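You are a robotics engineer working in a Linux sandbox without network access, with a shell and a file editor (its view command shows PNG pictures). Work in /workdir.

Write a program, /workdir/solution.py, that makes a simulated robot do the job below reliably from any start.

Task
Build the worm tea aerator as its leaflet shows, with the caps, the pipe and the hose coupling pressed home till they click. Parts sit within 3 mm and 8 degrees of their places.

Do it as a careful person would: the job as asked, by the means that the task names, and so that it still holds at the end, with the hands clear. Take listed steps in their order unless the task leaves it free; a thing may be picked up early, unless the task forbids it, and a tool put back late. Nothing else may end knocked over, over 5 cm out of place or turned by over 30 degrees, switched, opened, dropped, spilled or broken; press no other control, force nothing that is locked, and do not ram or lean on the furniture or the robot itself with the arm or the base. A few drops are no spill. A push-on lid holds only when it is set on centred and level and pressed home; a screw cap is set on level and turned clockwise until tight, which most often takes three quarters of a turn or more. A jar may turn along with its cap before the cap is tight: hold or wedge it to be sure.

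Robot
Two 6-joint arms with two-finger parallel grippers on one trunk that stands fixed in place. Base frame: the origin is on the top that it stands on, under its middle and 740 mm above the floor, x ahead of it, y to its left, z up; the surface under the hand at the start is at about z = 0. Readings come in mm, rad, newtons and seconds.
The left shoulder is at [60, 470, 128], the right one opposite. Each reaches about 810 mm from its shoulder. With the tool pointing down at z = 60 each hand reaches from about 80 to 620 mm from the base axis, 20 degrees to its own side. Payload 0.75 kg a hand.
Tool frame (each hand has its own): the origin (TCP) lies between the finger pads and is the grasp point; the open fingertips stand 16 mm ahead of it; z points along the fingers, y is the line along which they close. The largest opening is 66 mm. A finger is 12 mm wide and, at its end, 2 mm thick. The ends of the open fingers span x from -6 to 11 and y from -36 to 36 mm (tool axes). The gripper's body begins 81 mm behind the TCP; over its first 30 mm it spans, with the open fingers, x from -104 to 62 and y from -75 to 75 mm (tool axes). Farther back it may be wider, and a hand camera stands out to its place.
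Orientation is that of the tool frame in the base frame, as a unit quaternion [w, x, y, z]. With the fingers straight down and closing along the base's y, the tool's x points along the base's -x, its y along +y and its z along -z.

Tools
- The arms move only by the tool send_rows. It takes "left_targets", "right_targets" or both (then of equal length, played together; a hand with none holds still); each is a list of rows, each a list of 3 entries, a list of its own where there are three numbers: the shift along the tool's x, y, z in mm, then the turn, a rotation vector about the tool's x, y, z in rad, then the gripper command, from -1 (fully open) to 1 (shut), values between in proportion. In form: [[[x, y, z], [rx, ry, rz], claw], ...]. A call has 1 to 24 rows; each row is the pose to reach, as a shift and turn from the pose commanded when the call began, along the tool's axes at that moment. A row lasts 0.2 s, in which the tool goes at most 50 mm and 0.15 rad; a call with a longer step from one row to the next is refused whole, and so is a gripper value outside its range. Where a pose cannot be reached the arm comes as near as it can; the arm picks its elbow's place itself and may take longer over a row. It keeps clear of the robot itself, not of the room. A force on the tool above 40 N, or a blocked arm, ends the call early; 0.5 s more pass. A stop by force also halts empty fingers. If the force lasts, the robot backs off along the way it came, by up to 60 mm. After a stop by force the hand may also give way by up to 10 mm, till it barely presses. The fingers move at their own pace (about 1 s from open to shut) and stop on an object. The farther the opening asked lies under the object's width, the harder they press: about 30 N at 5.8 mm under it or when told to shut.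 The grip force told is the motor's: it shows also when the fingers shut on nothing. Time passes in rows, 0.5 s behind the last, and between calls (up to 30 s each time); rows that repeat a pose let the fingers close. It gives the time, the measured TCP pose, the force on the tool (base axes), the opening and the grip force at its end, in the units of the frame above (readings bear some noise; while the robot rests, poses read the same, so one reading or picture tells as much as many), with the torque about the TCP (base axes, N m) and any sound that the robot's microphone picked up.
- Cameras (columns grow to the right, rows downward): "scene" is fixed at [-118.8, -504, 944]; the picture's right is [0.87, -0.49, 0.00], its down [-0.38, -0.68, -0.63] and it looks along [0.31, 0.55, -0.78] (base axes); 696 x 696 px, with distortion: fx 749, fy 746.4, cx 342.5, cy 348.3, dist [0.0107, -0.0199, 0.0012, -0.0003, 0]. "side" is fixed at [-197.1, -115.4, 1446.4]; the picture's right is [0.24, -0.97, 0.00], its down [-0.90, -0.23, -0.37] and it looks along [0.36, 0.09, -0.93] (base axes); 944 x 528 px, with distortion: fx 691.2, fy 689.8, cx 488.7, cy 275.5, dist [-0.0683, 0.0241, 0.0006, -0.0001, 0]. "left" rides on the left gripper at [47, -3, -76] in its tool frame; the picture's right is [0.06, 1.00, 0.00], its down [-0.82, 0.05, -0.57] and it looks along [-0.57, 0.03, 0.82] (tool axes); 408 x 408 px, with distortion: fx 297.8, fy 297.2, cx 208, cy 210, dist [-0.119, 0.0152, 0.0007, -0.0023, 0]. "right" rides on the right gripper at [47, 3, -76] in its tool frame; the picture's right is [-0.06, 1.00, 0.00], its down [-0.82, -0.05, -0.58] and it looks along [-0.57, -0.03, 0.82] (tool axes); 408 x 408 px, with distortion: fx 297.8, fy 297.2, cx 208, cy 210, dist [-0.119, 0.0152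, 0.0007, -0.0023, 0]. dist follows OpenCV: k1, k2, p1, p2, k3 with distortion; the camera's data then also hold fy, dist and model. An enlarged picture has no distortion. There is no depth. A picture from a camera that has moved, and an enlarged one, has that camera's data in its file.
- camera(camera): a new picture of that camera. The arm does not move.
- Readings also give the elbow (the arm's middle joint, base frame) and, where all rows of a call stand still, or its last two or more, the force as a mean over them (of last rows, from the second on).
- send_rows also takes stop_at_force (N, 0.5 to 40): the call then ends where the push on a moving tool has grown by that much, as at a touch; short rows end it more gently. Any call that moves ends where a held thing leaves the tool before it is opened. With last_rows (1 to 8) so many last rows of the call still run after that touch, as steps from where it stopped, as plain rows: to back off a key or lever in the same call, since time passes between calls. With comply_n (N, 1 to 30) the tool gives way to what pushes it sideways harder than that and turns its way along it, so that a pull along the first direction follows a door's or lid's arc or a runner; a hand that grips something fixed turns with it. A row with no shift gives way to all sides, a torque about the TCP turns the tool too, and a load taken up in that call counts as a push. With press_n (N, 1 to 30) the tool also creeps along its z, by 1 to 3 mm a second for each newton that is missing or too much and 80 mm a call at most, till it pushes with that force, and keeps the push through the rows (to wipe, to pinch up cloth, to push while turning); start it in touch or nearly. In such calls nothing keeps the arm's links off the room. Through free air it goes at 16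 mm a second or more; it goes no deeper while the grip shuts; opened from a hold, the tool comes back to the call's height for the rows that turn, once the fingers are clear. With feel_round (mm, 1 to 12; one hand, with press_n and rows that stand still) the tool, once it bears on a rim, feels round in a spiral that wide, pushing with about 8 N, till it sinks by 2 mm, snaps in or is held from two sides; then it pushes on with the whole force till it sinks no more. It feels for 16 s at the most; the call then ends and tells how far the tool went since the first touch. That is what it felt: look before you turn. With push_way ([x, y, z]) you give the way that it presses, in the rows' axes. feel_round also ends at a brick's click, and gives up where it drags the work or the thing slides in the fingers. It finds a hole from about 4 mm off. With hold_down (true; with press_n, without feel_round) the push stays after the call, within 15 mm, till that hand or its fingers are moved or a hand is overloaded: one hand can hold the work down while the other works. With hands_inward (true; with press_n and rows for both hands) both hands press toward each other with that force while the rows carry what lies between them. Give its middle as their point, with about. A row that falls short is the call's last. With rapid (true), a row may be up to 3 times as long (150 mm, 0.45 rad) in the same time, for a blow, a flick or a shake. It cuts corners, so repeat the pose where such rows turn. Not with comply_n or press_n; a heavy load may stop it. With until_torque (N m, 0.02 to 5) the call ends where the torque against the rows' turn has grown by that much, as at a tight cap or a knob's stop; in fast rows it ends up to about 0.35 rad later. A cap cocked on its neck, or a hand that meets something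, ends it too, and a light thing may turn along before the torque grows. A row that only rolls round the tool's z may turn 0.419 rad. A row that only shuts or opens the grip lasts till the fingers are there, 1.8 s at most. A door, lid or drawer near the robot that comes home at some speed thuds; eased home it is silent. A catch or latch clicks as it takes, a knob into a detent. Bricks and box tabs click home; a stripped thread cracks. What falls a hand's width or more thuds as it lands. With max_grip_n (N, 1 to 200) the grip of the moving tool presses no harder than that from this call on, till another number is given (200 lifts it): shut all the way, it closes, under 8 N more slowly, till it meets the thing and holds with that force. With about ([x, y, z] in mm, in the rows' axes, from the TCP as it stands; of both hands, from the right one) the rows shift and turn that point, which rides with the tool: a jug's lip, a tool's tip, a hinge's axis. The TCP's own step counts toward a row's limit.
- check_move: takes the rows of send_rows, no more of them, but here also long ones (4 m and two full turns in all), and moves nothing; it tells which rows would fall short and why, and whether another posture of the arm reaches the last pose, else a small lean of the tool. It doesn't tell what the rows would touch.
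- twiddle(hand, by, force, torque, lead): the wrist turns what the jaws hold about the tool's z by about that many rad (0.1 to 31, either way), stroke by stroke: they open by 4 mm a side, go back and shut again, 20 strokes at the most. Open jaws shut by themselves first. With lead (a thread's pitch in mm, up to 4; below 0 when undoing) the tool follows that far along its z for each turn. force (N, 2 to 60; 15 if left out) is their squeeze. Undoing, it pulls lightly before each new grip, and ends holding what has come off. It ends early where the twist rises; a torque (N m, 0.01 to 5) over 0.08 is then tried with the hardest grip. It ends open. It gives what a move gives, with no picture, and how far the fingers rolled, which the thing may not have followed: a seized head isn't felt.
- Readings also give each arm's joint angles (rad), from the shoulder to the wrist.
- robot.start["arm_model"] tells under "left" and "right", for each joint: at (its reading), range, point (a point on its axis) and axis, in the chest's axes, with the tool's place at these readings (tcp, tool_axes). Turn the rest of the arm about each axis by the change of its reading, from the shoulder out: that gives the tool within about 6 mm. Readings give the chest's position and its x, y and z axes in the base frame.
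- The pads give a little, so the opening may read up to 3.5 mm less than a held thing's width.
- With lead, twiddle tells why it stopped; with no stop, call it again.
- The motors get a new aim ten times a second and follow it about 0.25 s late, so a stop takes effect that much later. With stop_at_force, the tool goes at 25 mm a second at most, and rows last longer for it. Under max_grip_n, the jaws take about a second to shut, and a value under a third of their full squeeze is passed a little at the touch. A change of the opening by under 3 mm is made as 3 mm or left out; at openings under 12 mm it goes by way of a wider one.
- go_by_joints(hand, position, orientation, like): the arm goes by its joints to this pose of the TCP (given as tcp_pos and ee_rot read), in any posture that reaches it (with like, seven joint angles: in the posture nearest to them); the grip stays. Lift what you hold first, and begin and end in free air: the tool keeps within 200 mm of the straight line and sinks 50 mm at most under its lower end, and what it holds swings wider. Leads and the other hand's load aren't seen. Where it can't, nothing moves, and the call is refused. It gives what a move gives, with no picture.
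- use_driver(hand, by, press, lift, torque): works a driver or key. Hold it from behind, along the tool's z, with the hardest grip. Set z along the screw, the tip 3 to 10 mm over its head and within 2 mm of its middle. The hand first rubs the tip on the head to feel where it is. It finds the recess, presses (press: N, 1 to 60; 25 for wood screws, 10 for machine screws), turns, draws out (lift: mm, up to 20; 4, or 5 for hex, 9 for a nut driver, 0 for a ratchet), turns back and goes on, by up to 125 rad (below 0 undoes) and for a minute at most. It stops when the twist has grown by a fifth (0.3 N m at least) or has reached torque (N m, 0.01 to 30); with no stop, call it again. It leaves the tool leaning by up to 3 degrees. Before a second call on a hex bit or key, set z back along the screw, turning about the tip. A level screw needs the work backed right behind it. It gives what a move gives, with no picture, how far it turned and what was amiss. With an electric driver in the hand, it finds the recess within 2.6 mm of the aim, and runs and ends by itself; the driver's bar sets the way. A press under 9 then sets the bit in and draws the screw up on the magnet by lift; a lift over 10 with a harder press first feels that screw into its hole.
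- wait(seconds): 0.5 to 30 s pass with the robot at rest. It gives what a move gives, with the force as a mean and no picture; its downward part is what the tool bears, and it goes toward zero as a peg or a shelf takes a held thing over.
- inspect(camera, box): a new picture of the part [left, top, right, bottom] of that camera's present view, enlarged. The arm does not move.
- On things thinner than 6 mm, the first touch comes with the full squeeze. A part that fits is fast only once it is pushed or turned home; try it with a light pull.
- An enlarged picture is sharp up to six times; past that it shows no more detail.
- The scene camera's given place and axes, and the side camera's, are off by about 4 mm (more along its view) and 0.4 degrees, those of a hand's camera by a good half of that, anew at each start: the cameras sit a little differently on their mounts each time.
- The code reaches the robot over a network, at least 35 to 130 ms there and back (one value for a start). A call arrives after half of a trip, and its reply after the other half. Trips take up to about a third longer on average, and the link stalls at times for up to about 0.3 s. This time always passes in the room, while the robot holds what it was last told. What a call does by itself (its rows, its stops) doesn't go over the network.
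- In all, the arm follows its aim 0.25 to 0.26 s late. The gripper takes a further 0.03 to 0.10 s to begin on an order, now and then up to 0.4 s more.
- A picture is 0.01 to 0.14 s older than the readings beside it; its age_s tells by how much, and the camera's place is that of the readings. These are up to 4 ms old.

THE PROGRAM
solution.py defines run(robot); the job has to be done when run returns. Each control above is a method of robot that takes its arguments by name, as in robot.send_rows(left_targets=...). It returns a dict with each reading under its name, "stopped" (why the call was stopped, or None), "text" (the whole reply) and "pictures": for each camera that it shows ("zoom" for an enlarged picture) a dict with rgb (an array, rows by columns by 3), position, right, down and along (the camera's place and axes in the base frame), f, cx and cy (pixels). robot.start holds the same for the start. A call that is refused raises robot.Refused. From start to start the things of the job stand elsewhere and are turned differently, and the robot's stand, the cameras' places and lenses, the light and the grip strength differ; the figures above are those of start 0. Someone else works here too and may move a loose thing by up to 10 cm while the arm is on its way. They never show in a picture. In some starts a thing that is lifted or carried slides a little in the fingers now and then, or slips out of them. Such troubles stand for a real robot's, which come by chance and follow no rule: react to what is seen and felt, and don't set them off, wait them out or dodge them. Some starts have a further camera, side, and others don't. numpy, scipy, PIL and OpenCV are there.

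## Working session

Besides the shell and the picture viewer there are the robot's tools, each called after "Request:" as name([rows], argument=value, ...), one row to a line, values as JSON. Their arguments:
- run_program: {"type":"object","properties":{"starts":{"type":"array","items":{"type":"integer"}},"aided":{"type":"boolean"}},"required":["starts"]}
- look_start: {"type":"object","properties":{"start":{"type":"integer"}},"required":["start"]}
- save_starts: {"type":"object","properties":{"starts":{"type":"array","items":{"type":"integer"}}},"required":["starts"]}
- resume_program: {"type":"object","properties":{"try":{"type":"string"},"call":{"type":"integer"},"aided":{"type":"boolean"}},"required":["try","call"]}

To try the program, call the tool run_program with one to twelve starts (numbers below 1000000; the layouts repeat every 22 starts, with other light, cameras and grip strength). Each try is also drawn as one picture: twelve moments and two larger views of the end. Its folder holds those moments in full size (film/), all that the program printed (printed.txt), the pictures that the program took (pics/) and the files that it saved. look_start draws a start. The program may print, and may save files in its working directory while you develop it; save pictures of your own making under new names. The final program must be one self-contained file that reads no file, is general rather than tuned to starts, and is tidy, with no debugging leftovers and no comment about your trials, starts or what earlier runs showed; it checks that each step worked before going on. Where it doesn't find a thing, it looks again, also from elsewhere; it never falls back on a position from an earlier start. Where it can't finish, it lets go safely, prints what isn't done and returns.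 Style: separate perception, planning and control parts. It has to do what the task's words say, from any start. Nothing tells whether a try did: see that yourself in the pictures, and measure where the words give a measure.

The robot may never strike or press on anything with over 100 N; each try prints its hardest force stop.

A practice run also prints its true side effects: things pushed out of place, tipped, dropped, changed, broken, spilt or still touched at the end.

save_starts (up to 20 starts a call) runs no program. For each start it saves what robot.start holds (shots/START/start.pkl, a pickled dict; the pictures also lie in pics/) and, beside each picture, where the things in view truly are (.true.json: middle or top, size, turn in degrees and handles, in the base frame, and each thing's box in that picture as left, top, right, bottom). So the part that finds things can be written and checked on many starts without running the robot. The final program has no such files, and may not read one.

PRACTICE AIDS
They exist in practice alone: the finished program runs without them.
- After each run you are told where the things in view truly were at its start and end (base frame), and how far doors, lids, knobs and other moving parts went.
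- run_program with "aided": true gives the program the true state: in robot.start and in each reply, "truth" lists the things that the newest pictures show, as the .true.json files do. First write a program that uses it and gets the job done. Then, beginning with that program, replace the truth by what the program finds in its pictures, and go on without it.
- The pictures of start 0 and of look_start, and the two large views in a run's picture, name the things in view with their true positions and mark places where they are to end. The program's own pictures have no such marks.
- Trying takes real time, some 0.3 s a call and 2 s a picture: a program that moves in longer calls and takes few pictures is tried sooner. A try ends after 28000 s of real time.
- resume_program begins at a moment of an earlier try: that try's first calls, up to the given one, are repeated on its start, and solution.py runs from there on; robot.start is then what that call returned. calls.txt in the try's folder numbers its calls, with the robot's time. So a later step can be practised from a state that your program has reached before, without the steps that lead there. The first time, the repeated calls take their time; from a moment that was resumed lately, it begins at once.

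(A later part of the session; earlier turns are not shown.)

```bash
        arm, (gap, bearing_height) = self.arm, seat.thumb

        def top():
            return carry(self.scene.base @ seat.frame, UP * (bearing_height - seat.kind.half + height))
        plan = self.planner.thumbing(arm, top())
        if not plan:
            raise Trouble(f'no way to press on the {seat.kind.name}')
        arm.set_gap(max(gap, 20))
        self.travel(shifted(plan.tool, UP * (HOVER + 2 * seat.kind.half - bearing_height)))
        base = self.scene.refit_base(arm.look())
        tool = pose(plan.tool[:3, :3], top() + UP * base[2, 3] - plan.tool[:3, :3] @ THUMB)
        arm.set_gap(gap)
        arm.settle(shifted(tool, UP * (5 + 2 * seat.kind.half - bearing_height)), THUMB, 0.9, pace=6.0)
        arm.line(tool, pace=3.0, free=False)
        self.press(tool, THUMB)
        arm.line(shifted(tool, UP * (HOVER + 2 * seat.kind.half - bearing_height)), free=False)
        arm.set_gap(40)

    def height_over(self, seat):
        """Look at a seat, from up to two sides: how far its part stands above it, or None if it is not on."""
        scene, sides = self.scene, []
        rest = base_shape([other for other in scene.built if other is not seat])
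        for _ in range(2):
            middle = carry(scene.base, seat.frame[:3, 3])
            view = self.look_at(middle + UP * 10, 195.0 + seat.kind.half, 35.0 + seat.kind.half, sides)
            sides.append(view.tool)
            base = scene.refit_base(view, without=seat)
            home = base @ seat.frame
            guesses = [shifted(home, UP * height) for height in np.arange(0, min(seat.travel, 25), 6)]
            fits = [Fit([view], seat.kind.shape, guess, (8, 6, 4, 2.5, 2), (guess, firmness([0.7, 0.7, 4], 0.03)),
                        [(rest, base)]) for guess in guesses]
            fit = max(fits, key=lambda fit: fit.score - 0.004 * abs(fit.frame[2, 3] - home[2, 3]))
            mark(view, seat.kind.name, fit.frame, fit.score, fit.count)  # DEV
            note('   check', fit.score, fit.outline_score, fit.count, difference(fit.frame, home) * [1, 1, 1, 57, 57, 57])  # DEV
            if fit.score > 0.45 and fit.count > 20:
                return fit.frame[2, 3] - home[2, 3]
        return None
E
python3 - <<'E'
def sub(f,a,b,n=1):
    s=open(f).read(); assert a in s,(f,a); open(f,'w').write(s.replace(a,b,n))
f='/workdir/src/f_arm.py'
sub(f,'''class Lost(Trouble):''','''class Missing(Trouble):
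    """A part is not at the place where it was."""

    def __init__(self, message, place):
        super().__init__(message)
        self.place = place


class Lost(Trouble):''')
sub(f,'''    # ---- camera
''','''    def holds(self, width):
        return abs(self.gap - width + 1) < 3.2 and self.squeeze > 3

    # ---- camera
''')
f='/workdir/src/h_route.py'
open(f,'a').write('''

def polar(arm, reach, degrees, height, lean):
    """A tool pose given by its reach and bearing from the arm's shoulder, mirrored for the right arm."""
    heading = degrees * DEG * np.sign(arm.kinematics.shoulder[1])
    return pose(tool_axes(heading, lean * DEG), arm.kinematics.shoulder * [1, 1, 0] + reach * level(heading) + UP * height)


def parked(arm):
    return polar(arm, 220, 0, 270, -10)
''')
E
cat > src/n_job.py <<'E'
from m_hand import *  # DEV

# ======================================================================================
# The job
# ======================================================================================

SURVEY = ((450, -70), (450, -45), (330, -72), (330, -35), (330, 0), (170, -65), (170, 0))      # reach, degrees inward
BASE_VIEWS = ((300, 0, 0, 0.2), (270, 0.7, 5, 0.15), (270, -0.7, 5, 0.15), (230, 0, 25, 0.15), (240, 0, -5, 0.1),
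              (330, 0, 20, 0.15))                                                   # distance, swerve, lean, off axis
SEARCH_SPOTS = [np.array([x, y, 10.0]) for x in (110, 270, 420) for y in (-520, -350, -175, 0, 175, 350, 520)]
TRIES = 14


class Job:
    def __init__(self, robot):
        self.arms = [Arm(robot, side) for side in ('left', 'right')]
        self.scene = Scene()
        self.planner = Planner(self.scene, self.arms)
        self.hands = Hands(self.arms, self.scene, self.planner)
        self.search_poses = []

    # ---- getting to know the bench

    @staticmethod
    def glide(arm, tool):
        """Go to a pose high above everything, before the bench is known. Returns whether it is in reach."""
        q = arm.kinematics.posture(tool)
        if q is not None:
            arm.follow([q], pace=45, free=False)
        return q is not None

    def sight_base(self, arm):
        """Find the base and look at it from several sides. Returns the sightings and the first picture."""
        self.glide(arm, polar(arm, 430, -60, 265, -5))
        first = arm.look()
        measure_mount(arm, [first])
        shape = self.scene.base_shape
        fit = search_base(first, shape)
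        if fit is None:
            raise Trouble('the base is not in sight')
        sightings, middle = [Sighting(first, fit, whole=True)], fit.frame[:3, 3] + UP * 50
        corners = carry(fit.frame, [1.2 * post + UP * z for post in POSTS for z in (20, POST_TOP)])
        if self.scene.base is None:
            self.scene.base = levelled(fit.frame)
        guess = min((fit.frame @ pose(turn(UP * k * math.pi / 2)) for k in range(4)),
                    key=lambda frame: norm(difference(frame, self.scene.base)[3:]))
        sightings = [Sighting(first, fit_base(first, shape, guess, reach=3) or fit, whole=True)]
        for distance, swerve, lean, off_axis in BASE_VIEWS:
            tool = viewing_pose(arm, middle, distance, bearing(arm, middle) + swerve, lean * DEG, off_axis)
            lowest = 230 if abs(tool[1, 3] - middle[1]) > 170 else 190
            if self.glide(arm, shifted(tool, UP * max(lowest - tool[2, 3], 0))):
                view = arm.look(corners)
                found = fit_base(view, shape, guess, reach=60)
                if found:
                    sightings.append(Sighting(view, found, whole=True))
        self.glide(arm, polar(arm, 430, -60, 265, -5))
        return sightings, first

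    def survey(self):
        scene, sightings, views = self.scene, [], []
        for arm in self.arms:
            arm.pin()
            if arm.tool[2, 3] < 270:
                arm.follow([arm.kinematics.raised(arm.q, 280 - arm.tool[2, 3])], pace=45, free=False)
        for arm in self.arms:
            self.glide(arm, parked(arm))
        for arm in self.arms:
            found, first = self.sight_base(arm)
            sightings += found
            views.append(first)
            for reach, degrees in SURVEY:
                if self.glide(arm, polar(arm, reach, degrees, 260, -15 if reach < 400 else -8)):
                    views.append(arm.look())
            self.glide(arm, parked(arm))
        scene.base = levelled(calibrate(self.arms, [(scene.base, [30, 30, 0.1, 0.001, 0.001, 0.3], sightings)])[0])
        scene.furnish([view.arm.place_view(view) for view in views])
        for kinds in (SEARCH_ORDER[:1], SEARCH_ORDER[1:]):
            for view in views:
                scene.observe(view, kinds)
        scene.calibrate(self.arms, sightings)
        scene.furnish([view.arm.place_view(view) for view in views])
        scene.find_pipe(views)
        note('survey', ' '.join('%s(%d,%d,%d;%d)' % (p.kind.name, *p.middle.round(), round(angle_between(p.axis, UP) / DEG)) for p in scene.loose))  # DEV

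    def scan(self, point):
        """A wide look at a place, from another side than before; the scene is brought up to date with it."""
        hands = self.hands
        if not hands.held and abs(point[1]) > 90:
            hands.use(self.arms[int(point[1] < 0)])
        if not hands.held:
            hands.arm.claw = claw_for(WIDE_OPEN)
        earlier = [tool for place, tool in self.search_poses if norm(place - point) < 60][-3:]
        view = hands.look_at(point, 300.0, 60.0, earlier)
        self.search_poses.append((point, view.tool))
        return view

    def search(self, kind, near):
        """Look around a place, then over the whole bench, until a part of this kind shows up."""
        known = len(self.scene.parts(kind))
        spots = sorted(SEARCH_SPOTS, key=lambda spot: norm(spot - near))
        for point in [near * [1, 1, 0] + UP * 10] * 2 + spots:
            try:
                view = self.scan(point)
            except Bump:
                raise
            except Trouble:
                continue
            self.scene.observe(view)
            self.scene.find_pipe([view] if kind is PIPE else [])
            note('   searched', point, [tuple(p.middle.round().astype(int).tolist()) for p in self.scene.parts(kind)])  # DEV
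            if len(self.scene.parts(kind)) > known:
                return

    def search_base(self):
        middle = self.scene.base[:3, 3] + UP * 60
        for shift in ((0, 0), (0, 0), (0, 80), (0, -80), (-80, 0), (80, 0)):
            if self.scene.find_base(self.scan(middle + np.r_[shift, 0])):
                return

    # ---- building

    def grasp(self, plan, replan):
        """Have a close look at a part, and take it by the best grasp."""
        part = plan.part
        note('take', part.kind.name, part.middle, part.axis, plan.arm.side, 'lean', plan.lean / DEG, 'cost', plan.cost)  # DEV
        part.failures += 1
        self.hands.use(plan.arm)
        self.hands.examine(part)
        plan = replan(plan.arm.q)
        if not plan:
            raise Trouble(f'the {part.kind.name} cannot be taken that way')
        self.hands.take(plan, replan)

    def fetch(self, seat):
        """Take a part for the seat. One that lies badly, or one that is in its way, is first set down elsewhere."""
        scene, planner, kind = self.scene, self.planner, seat.kind
        for _ in range(4):
            parts = [part for part in scene.parts(kind) if part.failures < 5]
            if not parts:
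                for part in scene.parts(kind):
                    scene.forget(part)
                self.search(kind, scene.base[:3, 3])
                parts = scene.parts(kind)
            if not parts:
                raise Trouble(f'no {kind.name} is to be seen')
            plan = planner.direct(parts, seat)
            if plan:
                return self.grasp(plan, lambda near: planner.direct([plan.part], seat, near, [plan.arm]))
            neighbours = [other for other in scene.loose if other.kind not in (kind, PIPE)
                          and any(norm(other.middle - part.middle) < 60 + other.kind.size for part in parts)]
            plan = planner.staging(parts) or planner.staging(neighbours)
            if not plan:
                parts[0].failures += 2
                self.hands.use(self.arms[int(parts[0].middle[1] < 0)])
                self.hands.examine(parts[0])
                continue
            note('staging')  # DEV
            self.grasp(plan, lambda near: planner.staging([plan.part], near, [plan.arm]))
            self.hands.set_down()
        raise Trouble(f'no {kind.name} can be taken')

    def recover(self, trouble):
        """Get the hand clear after a trouble, and look at what may have changed."""
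        hands, arm = self.hands, self.hands.arm
        place, held = arm.tool[:3, 3], hands.held
        dropped = held and (isinstance(trouble, Slip) or not arm.holds(held.kind.width))
        if dropped or held and self.threaded:
            hands.let_go()
        if dropped or isinstance(trouble, Bump):
            arm.rise(self.threaded.travel + HOVER if self.threaded else LIFT)
        self.threaded = None
        if isinstance(trouble, (Lost, Bump)):
            self.search_base()
        if isinstance(trouble, Missing):
            self.scene.observe(self.scan(trouble.place))
        elif dropped:
            self.scene.observe(self.scan(place * [1, 1, 0] + UP * 10))
        elif hands.held and not isinstance(trouble, Lost):
            hands.set_down()

    def fill(self, seat):
        """Fill a seat, trying again after troubles. Returns whether its part is home."""
        scene, hands = self.scene, self.hands
        trouble, self.threaded = None, None
        for arm in self.arms:
            arm.heard = ''
        for _ in range(TRIES):
            try:
                if trouble:
                    last, trouble = trouble, None
                    self.recover(last)
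                if seat not in scene.built:
                    if not hands.held:
                        self.fetch(seat)
                    home, plan = hands.thread(seat)
                    self.threaded = seat
                    scene.set_built(seat)
                    hands.slide_home(seat, home, plan)
                    self.threaded = None
                height = hands.height_over(seat)
                clicked = any(CLICK in arm.heard for arm in self.arms)
                note('done', seat.kind.name, clicked, height)  # DEV
                if clicked or height is not None and not seat.clicks:
                    return clicked or height < 3
                if height is None:
                    scene.set_built(seat, False)
                    raise Missing(f'the {seat.kind.name} is not on', carry(scene.base, seat.frame[:3, 3]))
                hands.press_from_above(seat, height)
            except Trouble as caught:
                note('TROUBLE', type(caught).__name__, caught)  # DEV
                trouble = caught
        return False

    def build(self):
        """Fill the seats in the leaflet's order; returns those left to do."""
        left = [seat for seats in STEPS for seat in seats]
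        far = self.arms[0].kinematics.shoulder
        for seats in STEPS:
            if STEPS.index(seats) not in DEV.get('steps', range(8)): continue  # DEV
            for seat in sorted(seats, key=lambda seat: -norm(carry(self.scene.base, seat.frame[:3, 3]) - far)):
                if not self.fill(seat):
                    return left
                left.remove(seat)
        return left


def run(robot):
    job = Job(robot)
    try:
        job.survey()
        left = job.build()
        job.hands.park()
        print('left', [seat.kind.name for seat in left])
    finally:
        dump(arms={a.side: (a.errors, a.mount_error, a.told_mount) for a in job.arms})  # DEV
E
python3 - <<'E'
def sub(f,a,b,n=1):
    s=open(f).read(); assert a in s,(f,a); open(f,'w').write(s.replace(a,b,n))
f='/workdir/src/devtrace.py'
sub(f,"KNOWN=","import json,os\nDEV=json.load(open('/workdir/tmp/dev.json')) if os.path.exists('/workdir/tmp/dev.json') else {}\nKNOWN=")
sub(f,"gap=arm.gap,squeeze=arm.squeeze))","gap=arm.gap,squeeze=arm.squeeze,torque=np.array(reply[arm.side+'_ft_torque']),truth=reply.get('truth')))")
sub(f,"append((name,frame,*rest))","append((name,frame,*[[(x,y,p,pr) for (x,y,pr),p in zip(r.solids,r.paints)] if hasattr(r,'solids') else r for r in rest]))")
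f='/workdir/lg.py'
sub(f,"""            b=s.L.get('built'); return base_shape([STEPS[i][j] for i,j in b[:m[4]]]) if b else BASE""","""            return Shape(*m[4]) if isinstance(m[4],list) else base_shape([])""")
sub('/workdir/plan1.py',"sc.add_built(seat)","sc.set_built(seat)")
sub('/workdir/plan1.py',"fit_base(v,sc.base,20)","fit_base(v,sc.base_shape,sc.base,20)")
sub('/workdir/det.py',"max(f.merit for _,f in p.sightings)","p.sharpness")
sub('/workdir/det.py',"; compare(s,sc); zooms(s,sc,V)","; compare(s,sc); sc.find_pipe([v for v in V if v.tag in('survey','find')]); print('   pipe',[p.middle for p in sc.parts(PIPE)],open('trace.txt').readlines()[-1].strip())")
E
echo '{"steps":[3,4,5,6,7]}' > tmp/dev.json; python3 build.py; (time python3 det.py 0 2 1 3 6 7) > tmp/d1.txt 2>&1 & (python3 det.py 8 10 13 14 15 18) > tmp/d2.txt 2>&1; wait; cat tmp/d1.txt tmp/d2.txt
```

```text
2461 lines
time 8.5
0
   EXTRA coupling [ 214. -340.   13.] [-0.7 -0.7  0. ] n2 m1.24
   pipe [array([ 367.42, -268.7 ,   91.51])] 0.0 c0 v-1    pipe 0.64 211 [-0.55 -0.15  0.01  0.39 -0.93  0.03]
time 6.8
2
   pipe [array([ 383.59, -389.54,   92.49])] 0.0 c0 v-1    pipe 0.82 327 [-0.34  0.29  0.99 -0.11  0.43 -0.04]
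time 8.2
1
   EXTRA coupling [ 315. -285.   20.] [ 1.  -0.2 -0. ] n3 m1.39
   pipe [array([ 395.59, -344.15,   91.48])] 0.0 c0 v-1    pipe 0.87 220 [-0.3  -0.22 -0.02  0.21 -0.07 -0.01]
time 6.9
3
   EXTRA coupling [ 203. -264.   14.] [1.  0.1 0.1] n5 m1.24
   pipe [array([ 403.92, -335.75,   91.48])] 0.0 c0 v-1    pipe 0.72 145 [-1.11 -0.21 -0.02  1.54 -0.37  0.03]
time 7.2
6
   EXTRA coupling [ 387. -497.   12.] [-0.8  0.6  0. ] n3 m1.13
   pipe [array([ 390.02, -397.4 ,   92.05])] 0.0 c0 v-1    pipe 0.77 281 [-1.12  1.38  0.55 -0.06  0.55 -0.04]
time 7.5
7
   EXTRA basket [418. 620.  28.] [ 0.  -1.  -0.3] n1 m0.43
   EXTRA coupling [ 283. -463.   12.] [ 0.5 -0.9  0. ] n3 m1.23
   pipe [array([ 386.82, -392.28,   91.31])] 0.0 c0 v-1    pipe 0.74 309 [ 0.77 -1.08 -0.19  0.18  0.09 -0.09]

real	1m2.076s
user	0m59.087s
sys	0m0.884s
time 7.7
8
   EXTRA basket [421. 619.  29.] [ 0.  -1.  -0.3] n1 m0.37
   EXTRA coupling [ 228. -403.   19.] [-0.5 -0.9  0. ] n2 m1.32
   pipe [array([ 386.41, -364.31,   91.05])] 0.0 c0 v-1    pipe 0.63 331 [ 0.36  0.45 -0.45  1.32 -0.2  -0.06]
time 8.3
10
   basket [ 301. -153.   45.] d[ 4. -2. -2.] tilt 167/13 n7
   EXTRA coupling [ 149. -245.   12.] [0.8 0.6 0. ] n2 m1.42
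   EXTRA gasket [213. -87.  38.] [0.4 0.6 0.7] n1 m0.69
   pipe [array([ 330.96, -372.1 ,   91.82])] 0.0 c0 v-1    pipe 0.62 349 [ 0.15 -0.73  0.32 -0.47  0.47 -0.02]
time 6.3
13
   basket [ 484. -263.   45.] d[ 2. -4. -6.] tilt 5/12 n1
   EXTRA coupling [ 319. -406.   21.] [-1.  -0.2  0. ] n4 m1.25
   pipe [array([ 403.73, -382.86,   92.06])] 0.0 c0 v-1    pipe 0.81 251 [ 0.27 -0.03  0.56  0.1   0.49 -0.05]
time 6.4
14
   EXTRA coupling [ 422. -334.   13.] [-0.8  0.6  0. ] n3 m0.86
   pipe [array([ 431.44, -274.68,   91.57])] 0.0 c0 v-1    pipe 0.78 228 [-0.53  0.15  0.07  0.08  0.29 -0.06]
time 6.0
15
   EXTRA coupling [ 210. -490.   19.] [ 0.6 -0.8  0. ] n2 m1.32
   pipe [array([ 360.48, -446.23,   91.63])] 0.0 c0 v-1    pipe 0.66 289 [ 0.93  0.16  0.13  0.52 -0.14 -0.04]
time 6.6
18
   EXTRA coupling [ 198. -405.   21.] [-0.8  0.6 -0. ] n2 m1.24
   pipe [array([ 325.09, -429.93,   92.54])] 0.0 c0 v-1    pipe 0.76 324 [-0.14  0.22  1.04 -0.18  0.34  0.07]
```

Request:
run_program(starts=[0,4,1,3])

```text
start 0: the program ran to its end; ended at 433 s after 217 calls; force stops 0; side effects: none; picture: runs/012_start0/film.png
truly, at the start (base frame, mm): rubber gasket middle [288.0, 501.0, 6.0], turned -148.0 degrees; air stone middle [408.0, 496.0, 23.0], turned 101.0 degrees; rubber gasket middle [448.0, 339.0, 6.0], turned 68.0 degrees; air stone middle [357.0, 367.0, 32.0], turned -16.0 degrees; rubber gasket middle [444.0, 432.0, 6.0], turned 148.0 degrees; air stone middle [355.0, 490.0, 23.0], turned -20.0 degrees; rubber gasket middle [352.0, 243.0, 15.0], turned -11.0 degrees; air stone middle [285.0, 373.0, 32.0], turned -68.0 degrees; spacer collar middle [434.0, -76.0, 11.0], turned 46.0 degrees; mesh basket middle [328.0, -175.0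, 49.0], turned -157.0 degrees; basket lid middle [205.0, -207.0, 18.0], turned -79.0 degrees; stone cap middle [201.0, 436.0, 9.0], turned -139.0 degrees; stone cap middle [196.0, 386.0, 9.0], turned -156.0 degrees; stone cap middle [202.0, 271.0, 9.0], turned 20.0 degrees; stone cap middle [226.0, 317.0, 18.0], turned 77.0 degrees; air pipe middle [368.0, -271.0, 92.0], turned -90.0 degrees
truly, at the end (base frame, mm): rubber gasket middle [288.0, 501.0, 6.0], turned -148.0 degrees; air stone middle [408.0, 496.0, 23.0], turned 101.0 degrees; rubber gasket middle [448.0, 339.0, 6.0], turned 68.0 degrees; air stone middle [357.0, 367.0, 32.0], turned -16.0 degrees; rubber gasket middle [444.0, 432.0, 6.0], turned 148.0 degrees; air stone middle [355.0, 490.0, 23.0], turned -20.0 degrees; rubber gasket middle [352.0, 243.0, 15.0], turned -11.0 degrees; air stone middle [285.0, 373.0, 32.0], turned -68.0 degrees; spacer collar middle [325.0, 60.0, 56.0], turned 78.0 degrees; mesh basket middle [324.0, 60.0, 107.0], turned -102.0 degrees; basket lid middle [324.0, 60.0, 157.0], turned 164.0 degrees; stone cap middle [201.0, 436.0, 9.0], turned -139.0 degrees; stone cap middle [196.0, 386.0, 9.0], turned -156.0 degrees; stone cap middle [202.0, 271.0, 9.0], turned 20.0 degrees; stone cap middle [226.0, 317.0, 18.0], turned 77.0 degrees; air pipe middle [325.0, 60.0, 110.0], turned -74.0 degrees
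left ['gasket', 'gasket', 'gasket', 'gasket', 'stone', 'stone', 'stone', 'stone', 'cap', 'cap', 'cap', 'cap']

start 4: the program ran to its end; ended at 375 s after 196 calls; force stops 0; side effects: none; picture: runs/012_start4/film.png
truly, at the start (base frame, mm): rubber gasket middle [393.0, 440.0, 6.0], turned 49.0 degrees; air stone middle [309.0, 439.0, 23.0], turned -33.0 degrees; rubber gasket middle [344.0, 301.0, 15.0], turned -172.0 degrees; air stone middle [407.0, 299.0, 23.0], turned -71.0 degrees; rubber gasket middle [326.0, 164.0, 13.0], turned 138.0 degrees; air stone middle [397.0, 145.0, 23.0], turned 102.0 degrees; rubber gasket middle [268.0, 361.0, 15.0], turned 131.0 degrees; air stone middle [343.0, 235.0, 32.0], turned -131.0 degrees; spacer collar middle [268.0, -330.0, 20.0], turned 42.0 degrees; mesh basket middle [352.0, -198.0, 49.0], turned -87.0 degrees; basket lid middle [154.0, -276.0, 16.0], turned 35.0 degrees; stone cap middle [155.0, 301.0, 13.0], turned 179.0 degrees; stone cap middle [145.0, 205.0, 9.0], turned -179.0 degrees; stone cap middle [209.0, 229.0, 18.0], turned -13.0 degrees; stone cap middle [216.0, 341.0, 18.0], turned -41.0 degrees; air pipe middle [317.0, -358.0, 92.0], turned -99.0 degrees
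truly, at the end (base frame, mm): rubber gasket middle [393.0, 440.0, 6.0], turned 49.0 degrees; air stone middle [309.0, 439.0, 23.0], turned -33.0 degrees; rubber gasket middle [344.0, 301.0, 15.0], turned -172.0 degrees; air stone middle [407.0, 299.0, 23.0], turned -71.0 degrees; rubber gasket middle [326.0, 164.0, 13.0], turned 138.0 degrees; air stone middle [397.0, 145.0, 23.0], turned 102.0 degrees; rubber gasket middle [268.0, 361.0, 15.0], turned 131.0 degrees; air stone middle [343.0, 235.0, 32.0], turned -131.0 degrees; spacer collar middle [274.0, 11.0, 56.0], turned 117.0 degrees; mesh basket middle [275.0, 10.0, 107.0], turned -9.0 degrees; basket lid middle [275.0, 10.0, 157.0], turned -39.0 degrees; stone cap middle [155.0, 301.0, 13.0], turned 179.0 degrees; stone cap middle [145.0, 205.0, 9.0], turned -179.0 degrees; stone cap middle [209.0, 229.0, 18.0], turned -13.0 degrees; stone cap middle [216.0, 341.0, 18.0], turned -41.0 degrees; air pipe middle [275.0, 10.0, 110.0], turned -57.0 degrees
left ['gasket', 'gasket', 'gasket', 'gasket', 'stone', 'stone', 'stone', 'stone', 'cap', 'cap', 'cap', 'cap']

start 1: the program ran to its end; ended at 568 s after 296 calls; force stops 1, the hardest at 46 N; side effects: none; picture: runs/012_start1/film.png
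truly, at the start (base frame, mm): rubber gasket middle [406.0, 415.0, 13.0], turned 168.0 degrees; air stone middle [508.0, 397.0, 14.0], turned -94.0 degrees; rubber gasket middle [374.0, 280.0, 15.0], turned 176.0 degrees; air stone middle [468.0, 147.0, 23.0], turned -15.0 degrees; rubber gasket middle [495.0, 309.0, 6.0], turned 22.0 degrees; air stone middle [430.0, 259.0, 32.0], turned -90.0 degrees; rubber gasket middle [365.0, 197.0, 15.0], turned -90.0 degrees; air stone middle [418.0, 358.0, 32.0], turned 153.0 degrees; spacer collar middle [420.0, -404.0, 16.0], turned 65.0 degrees; mesh basket middle [429.0, -159.0, 49.0], turned -86.0 degrees; basket lid middle [252.0, -236.0, 17.0], turned -104.0 degrees; stone cap middle [311.0, 141.0, 9.0], turned 164.0 degrees; stone cap middle [292.0, 273.0, 18.0], turned 2.0 degrees; stone cap middle [289.0, 435.0, 9.0], turned 49.0 degrees; stone cap middle [254.0, 141.0, 9.0], turned 83.0 degrees; air pipe middle [400.0, -343.0, 92.0], turned -102.0 degrees
truly, at the end (base frame, mm): rubber gasket middle [406.0, 415.0, 13.0], turned 168.0 degrees; air stone middle [508.0, 397.0, 14.0], turned -94.0 degrees; rubber gasket middle [374.0, 280.0, 15.0], turned 176.0 degrees; air stone middle [468.0, 147.0, 23.0], turned -15.0 degrees; rubber gasket middle [495.0, 309.0, 6.0], turned 22.0 degrees; air stone middle [430.0, 259.0, 32.0], turned -90.0 degrees; rubber gasket middle [365.0, 197.0, 15.0], turned -90.0 degrees; air stone middle [418.0, 358.0, 32.0], turned 153.0 degrees; spacer collar middle [375.0, 10.0, 56.0], turned -137.0 degrees; mesh basket middle [376.0, 10.0, 107.0], turned -33.0 degrees; basket lid middle [375.0, 11.0, 157.0], turned 160.0 degrees; stone cap middle [311.0, 141.0, 9.0], turned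 164.0 degrees; stone cap middle [292.0, 273.0, 18.0], turned 2.0 degrees; stone cap middle [289.0, 435.0, 9.0], turned 49.0 degrees; stone cap middle [254.0, 141.0, 9.0], turned 83.0 degrees; air pipe middle [375.0, 10.0, 110.0], turned -66.0 degrees
left ['gasket', 'gasket', 'gasket', 'gasket', 'stone', 'stone', 'stone', 'stone', 'cap', 'cap', 'cap', 'cap']

start 3: the program ran to its end; ended at 384 s after 202 calls; force stops 0; side effects: none; picture: runs/012_start3/film.png
truly, at the start (base frame, mm): rubber gasket middle [369.0, 358.0, 15.0], turned 17.0 degrees; air stone middle [326.0, 436.0, 23.0], turned 172.0 degrees; rubber gasket middle [340.0, 294.0, 15.0], turned -136.0 degrees; air stone middle [434.0, 237.0, 23.0], turned -128.0 degrees; rubber gasket middle [424.0, 428.0, 6.0], turned 163.0 degrees; air stone middle [450.0, 301.0, 23.0], turned -101.0 degrees; rubber gasket middle [427.0, 149.0, 6.0], turned -47.0 degrees; air stone middle [323.0, 142.0, 15.0], turned 174.0 degrees; spacer collar middle [272.0, -168.0, 17.0], turned 154.0 degrees; mesh basket middle [376.0, -262.0, 49.0], turned 171.0 degrees; basket lid middle [215.0, -333.0, 16.0], turned 60.0 degrees; stone cap middle [211.0, 424.0, 9.0], turned 97.0 degrees; stone cap middle [203.0, 144.0, 9.0], turned 179.0 degrees; stone cap middle [296.0, 141.0, 9.0], turned -28.0 degrees; stone cap middle [197.0, 348.0, 9.0], turned -144.0 degrees; air pipe middle [405.0, -335.0, 92.0], turned -70.0 degrees
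truly, at the end (base frame, mm): rubber gasket middle [369.0, 358.0, 15.0], turned 17.0 degrees; air stone middle [326.0, 436.0, 23.0], turned 172.0 degrees; rubber gasket middle [340.0, 294.0, 15.0], turned -136.0 degrees; air stone middle [434.0, 237.0, 23.0], turned -128.0 degrees; rubber gasket middle [424.0, 428.0, 6.0], turned 163.0 degrees; air stone middle [450.0, 301.0, 23.0], turned -101.0 degrees; rubber gasket middle [427.0, 149.0, 6.0], turned -47.0 degrees; air stone middle [323.0, 142.0, 15.0], turned 174.0 degrees; spacer collar middle [325.0, 9.0, 56.0], turned 115.0 degrees; mesh basket middle [325.0, 9.0, 107.0], turned -116.0 degrees; basket lid middle [325.0, 9.0, 157.0], turned 115.0 degrees; stone cap middle [211.0, 424.0, 9.0], turned 97.0 degrees; stone cap middle [203.0, 144.0, 9.0], turned 179.0 degrees; stone cap middle [296.0, 141.0, 9.0], turned -28.0 degrees; stone cap middle [197.0, 348.0, 9.0], turned -144.0 degrees; air pipe middle [325.0, 10.0, 110.0], turned -30.0 degrees
left ['gasket', 'gasket', 'gasket', 'gasket', 'stone', 'stone', 'stone', 'stone', 'cap', 'cap', 'cap', 'cap']
```

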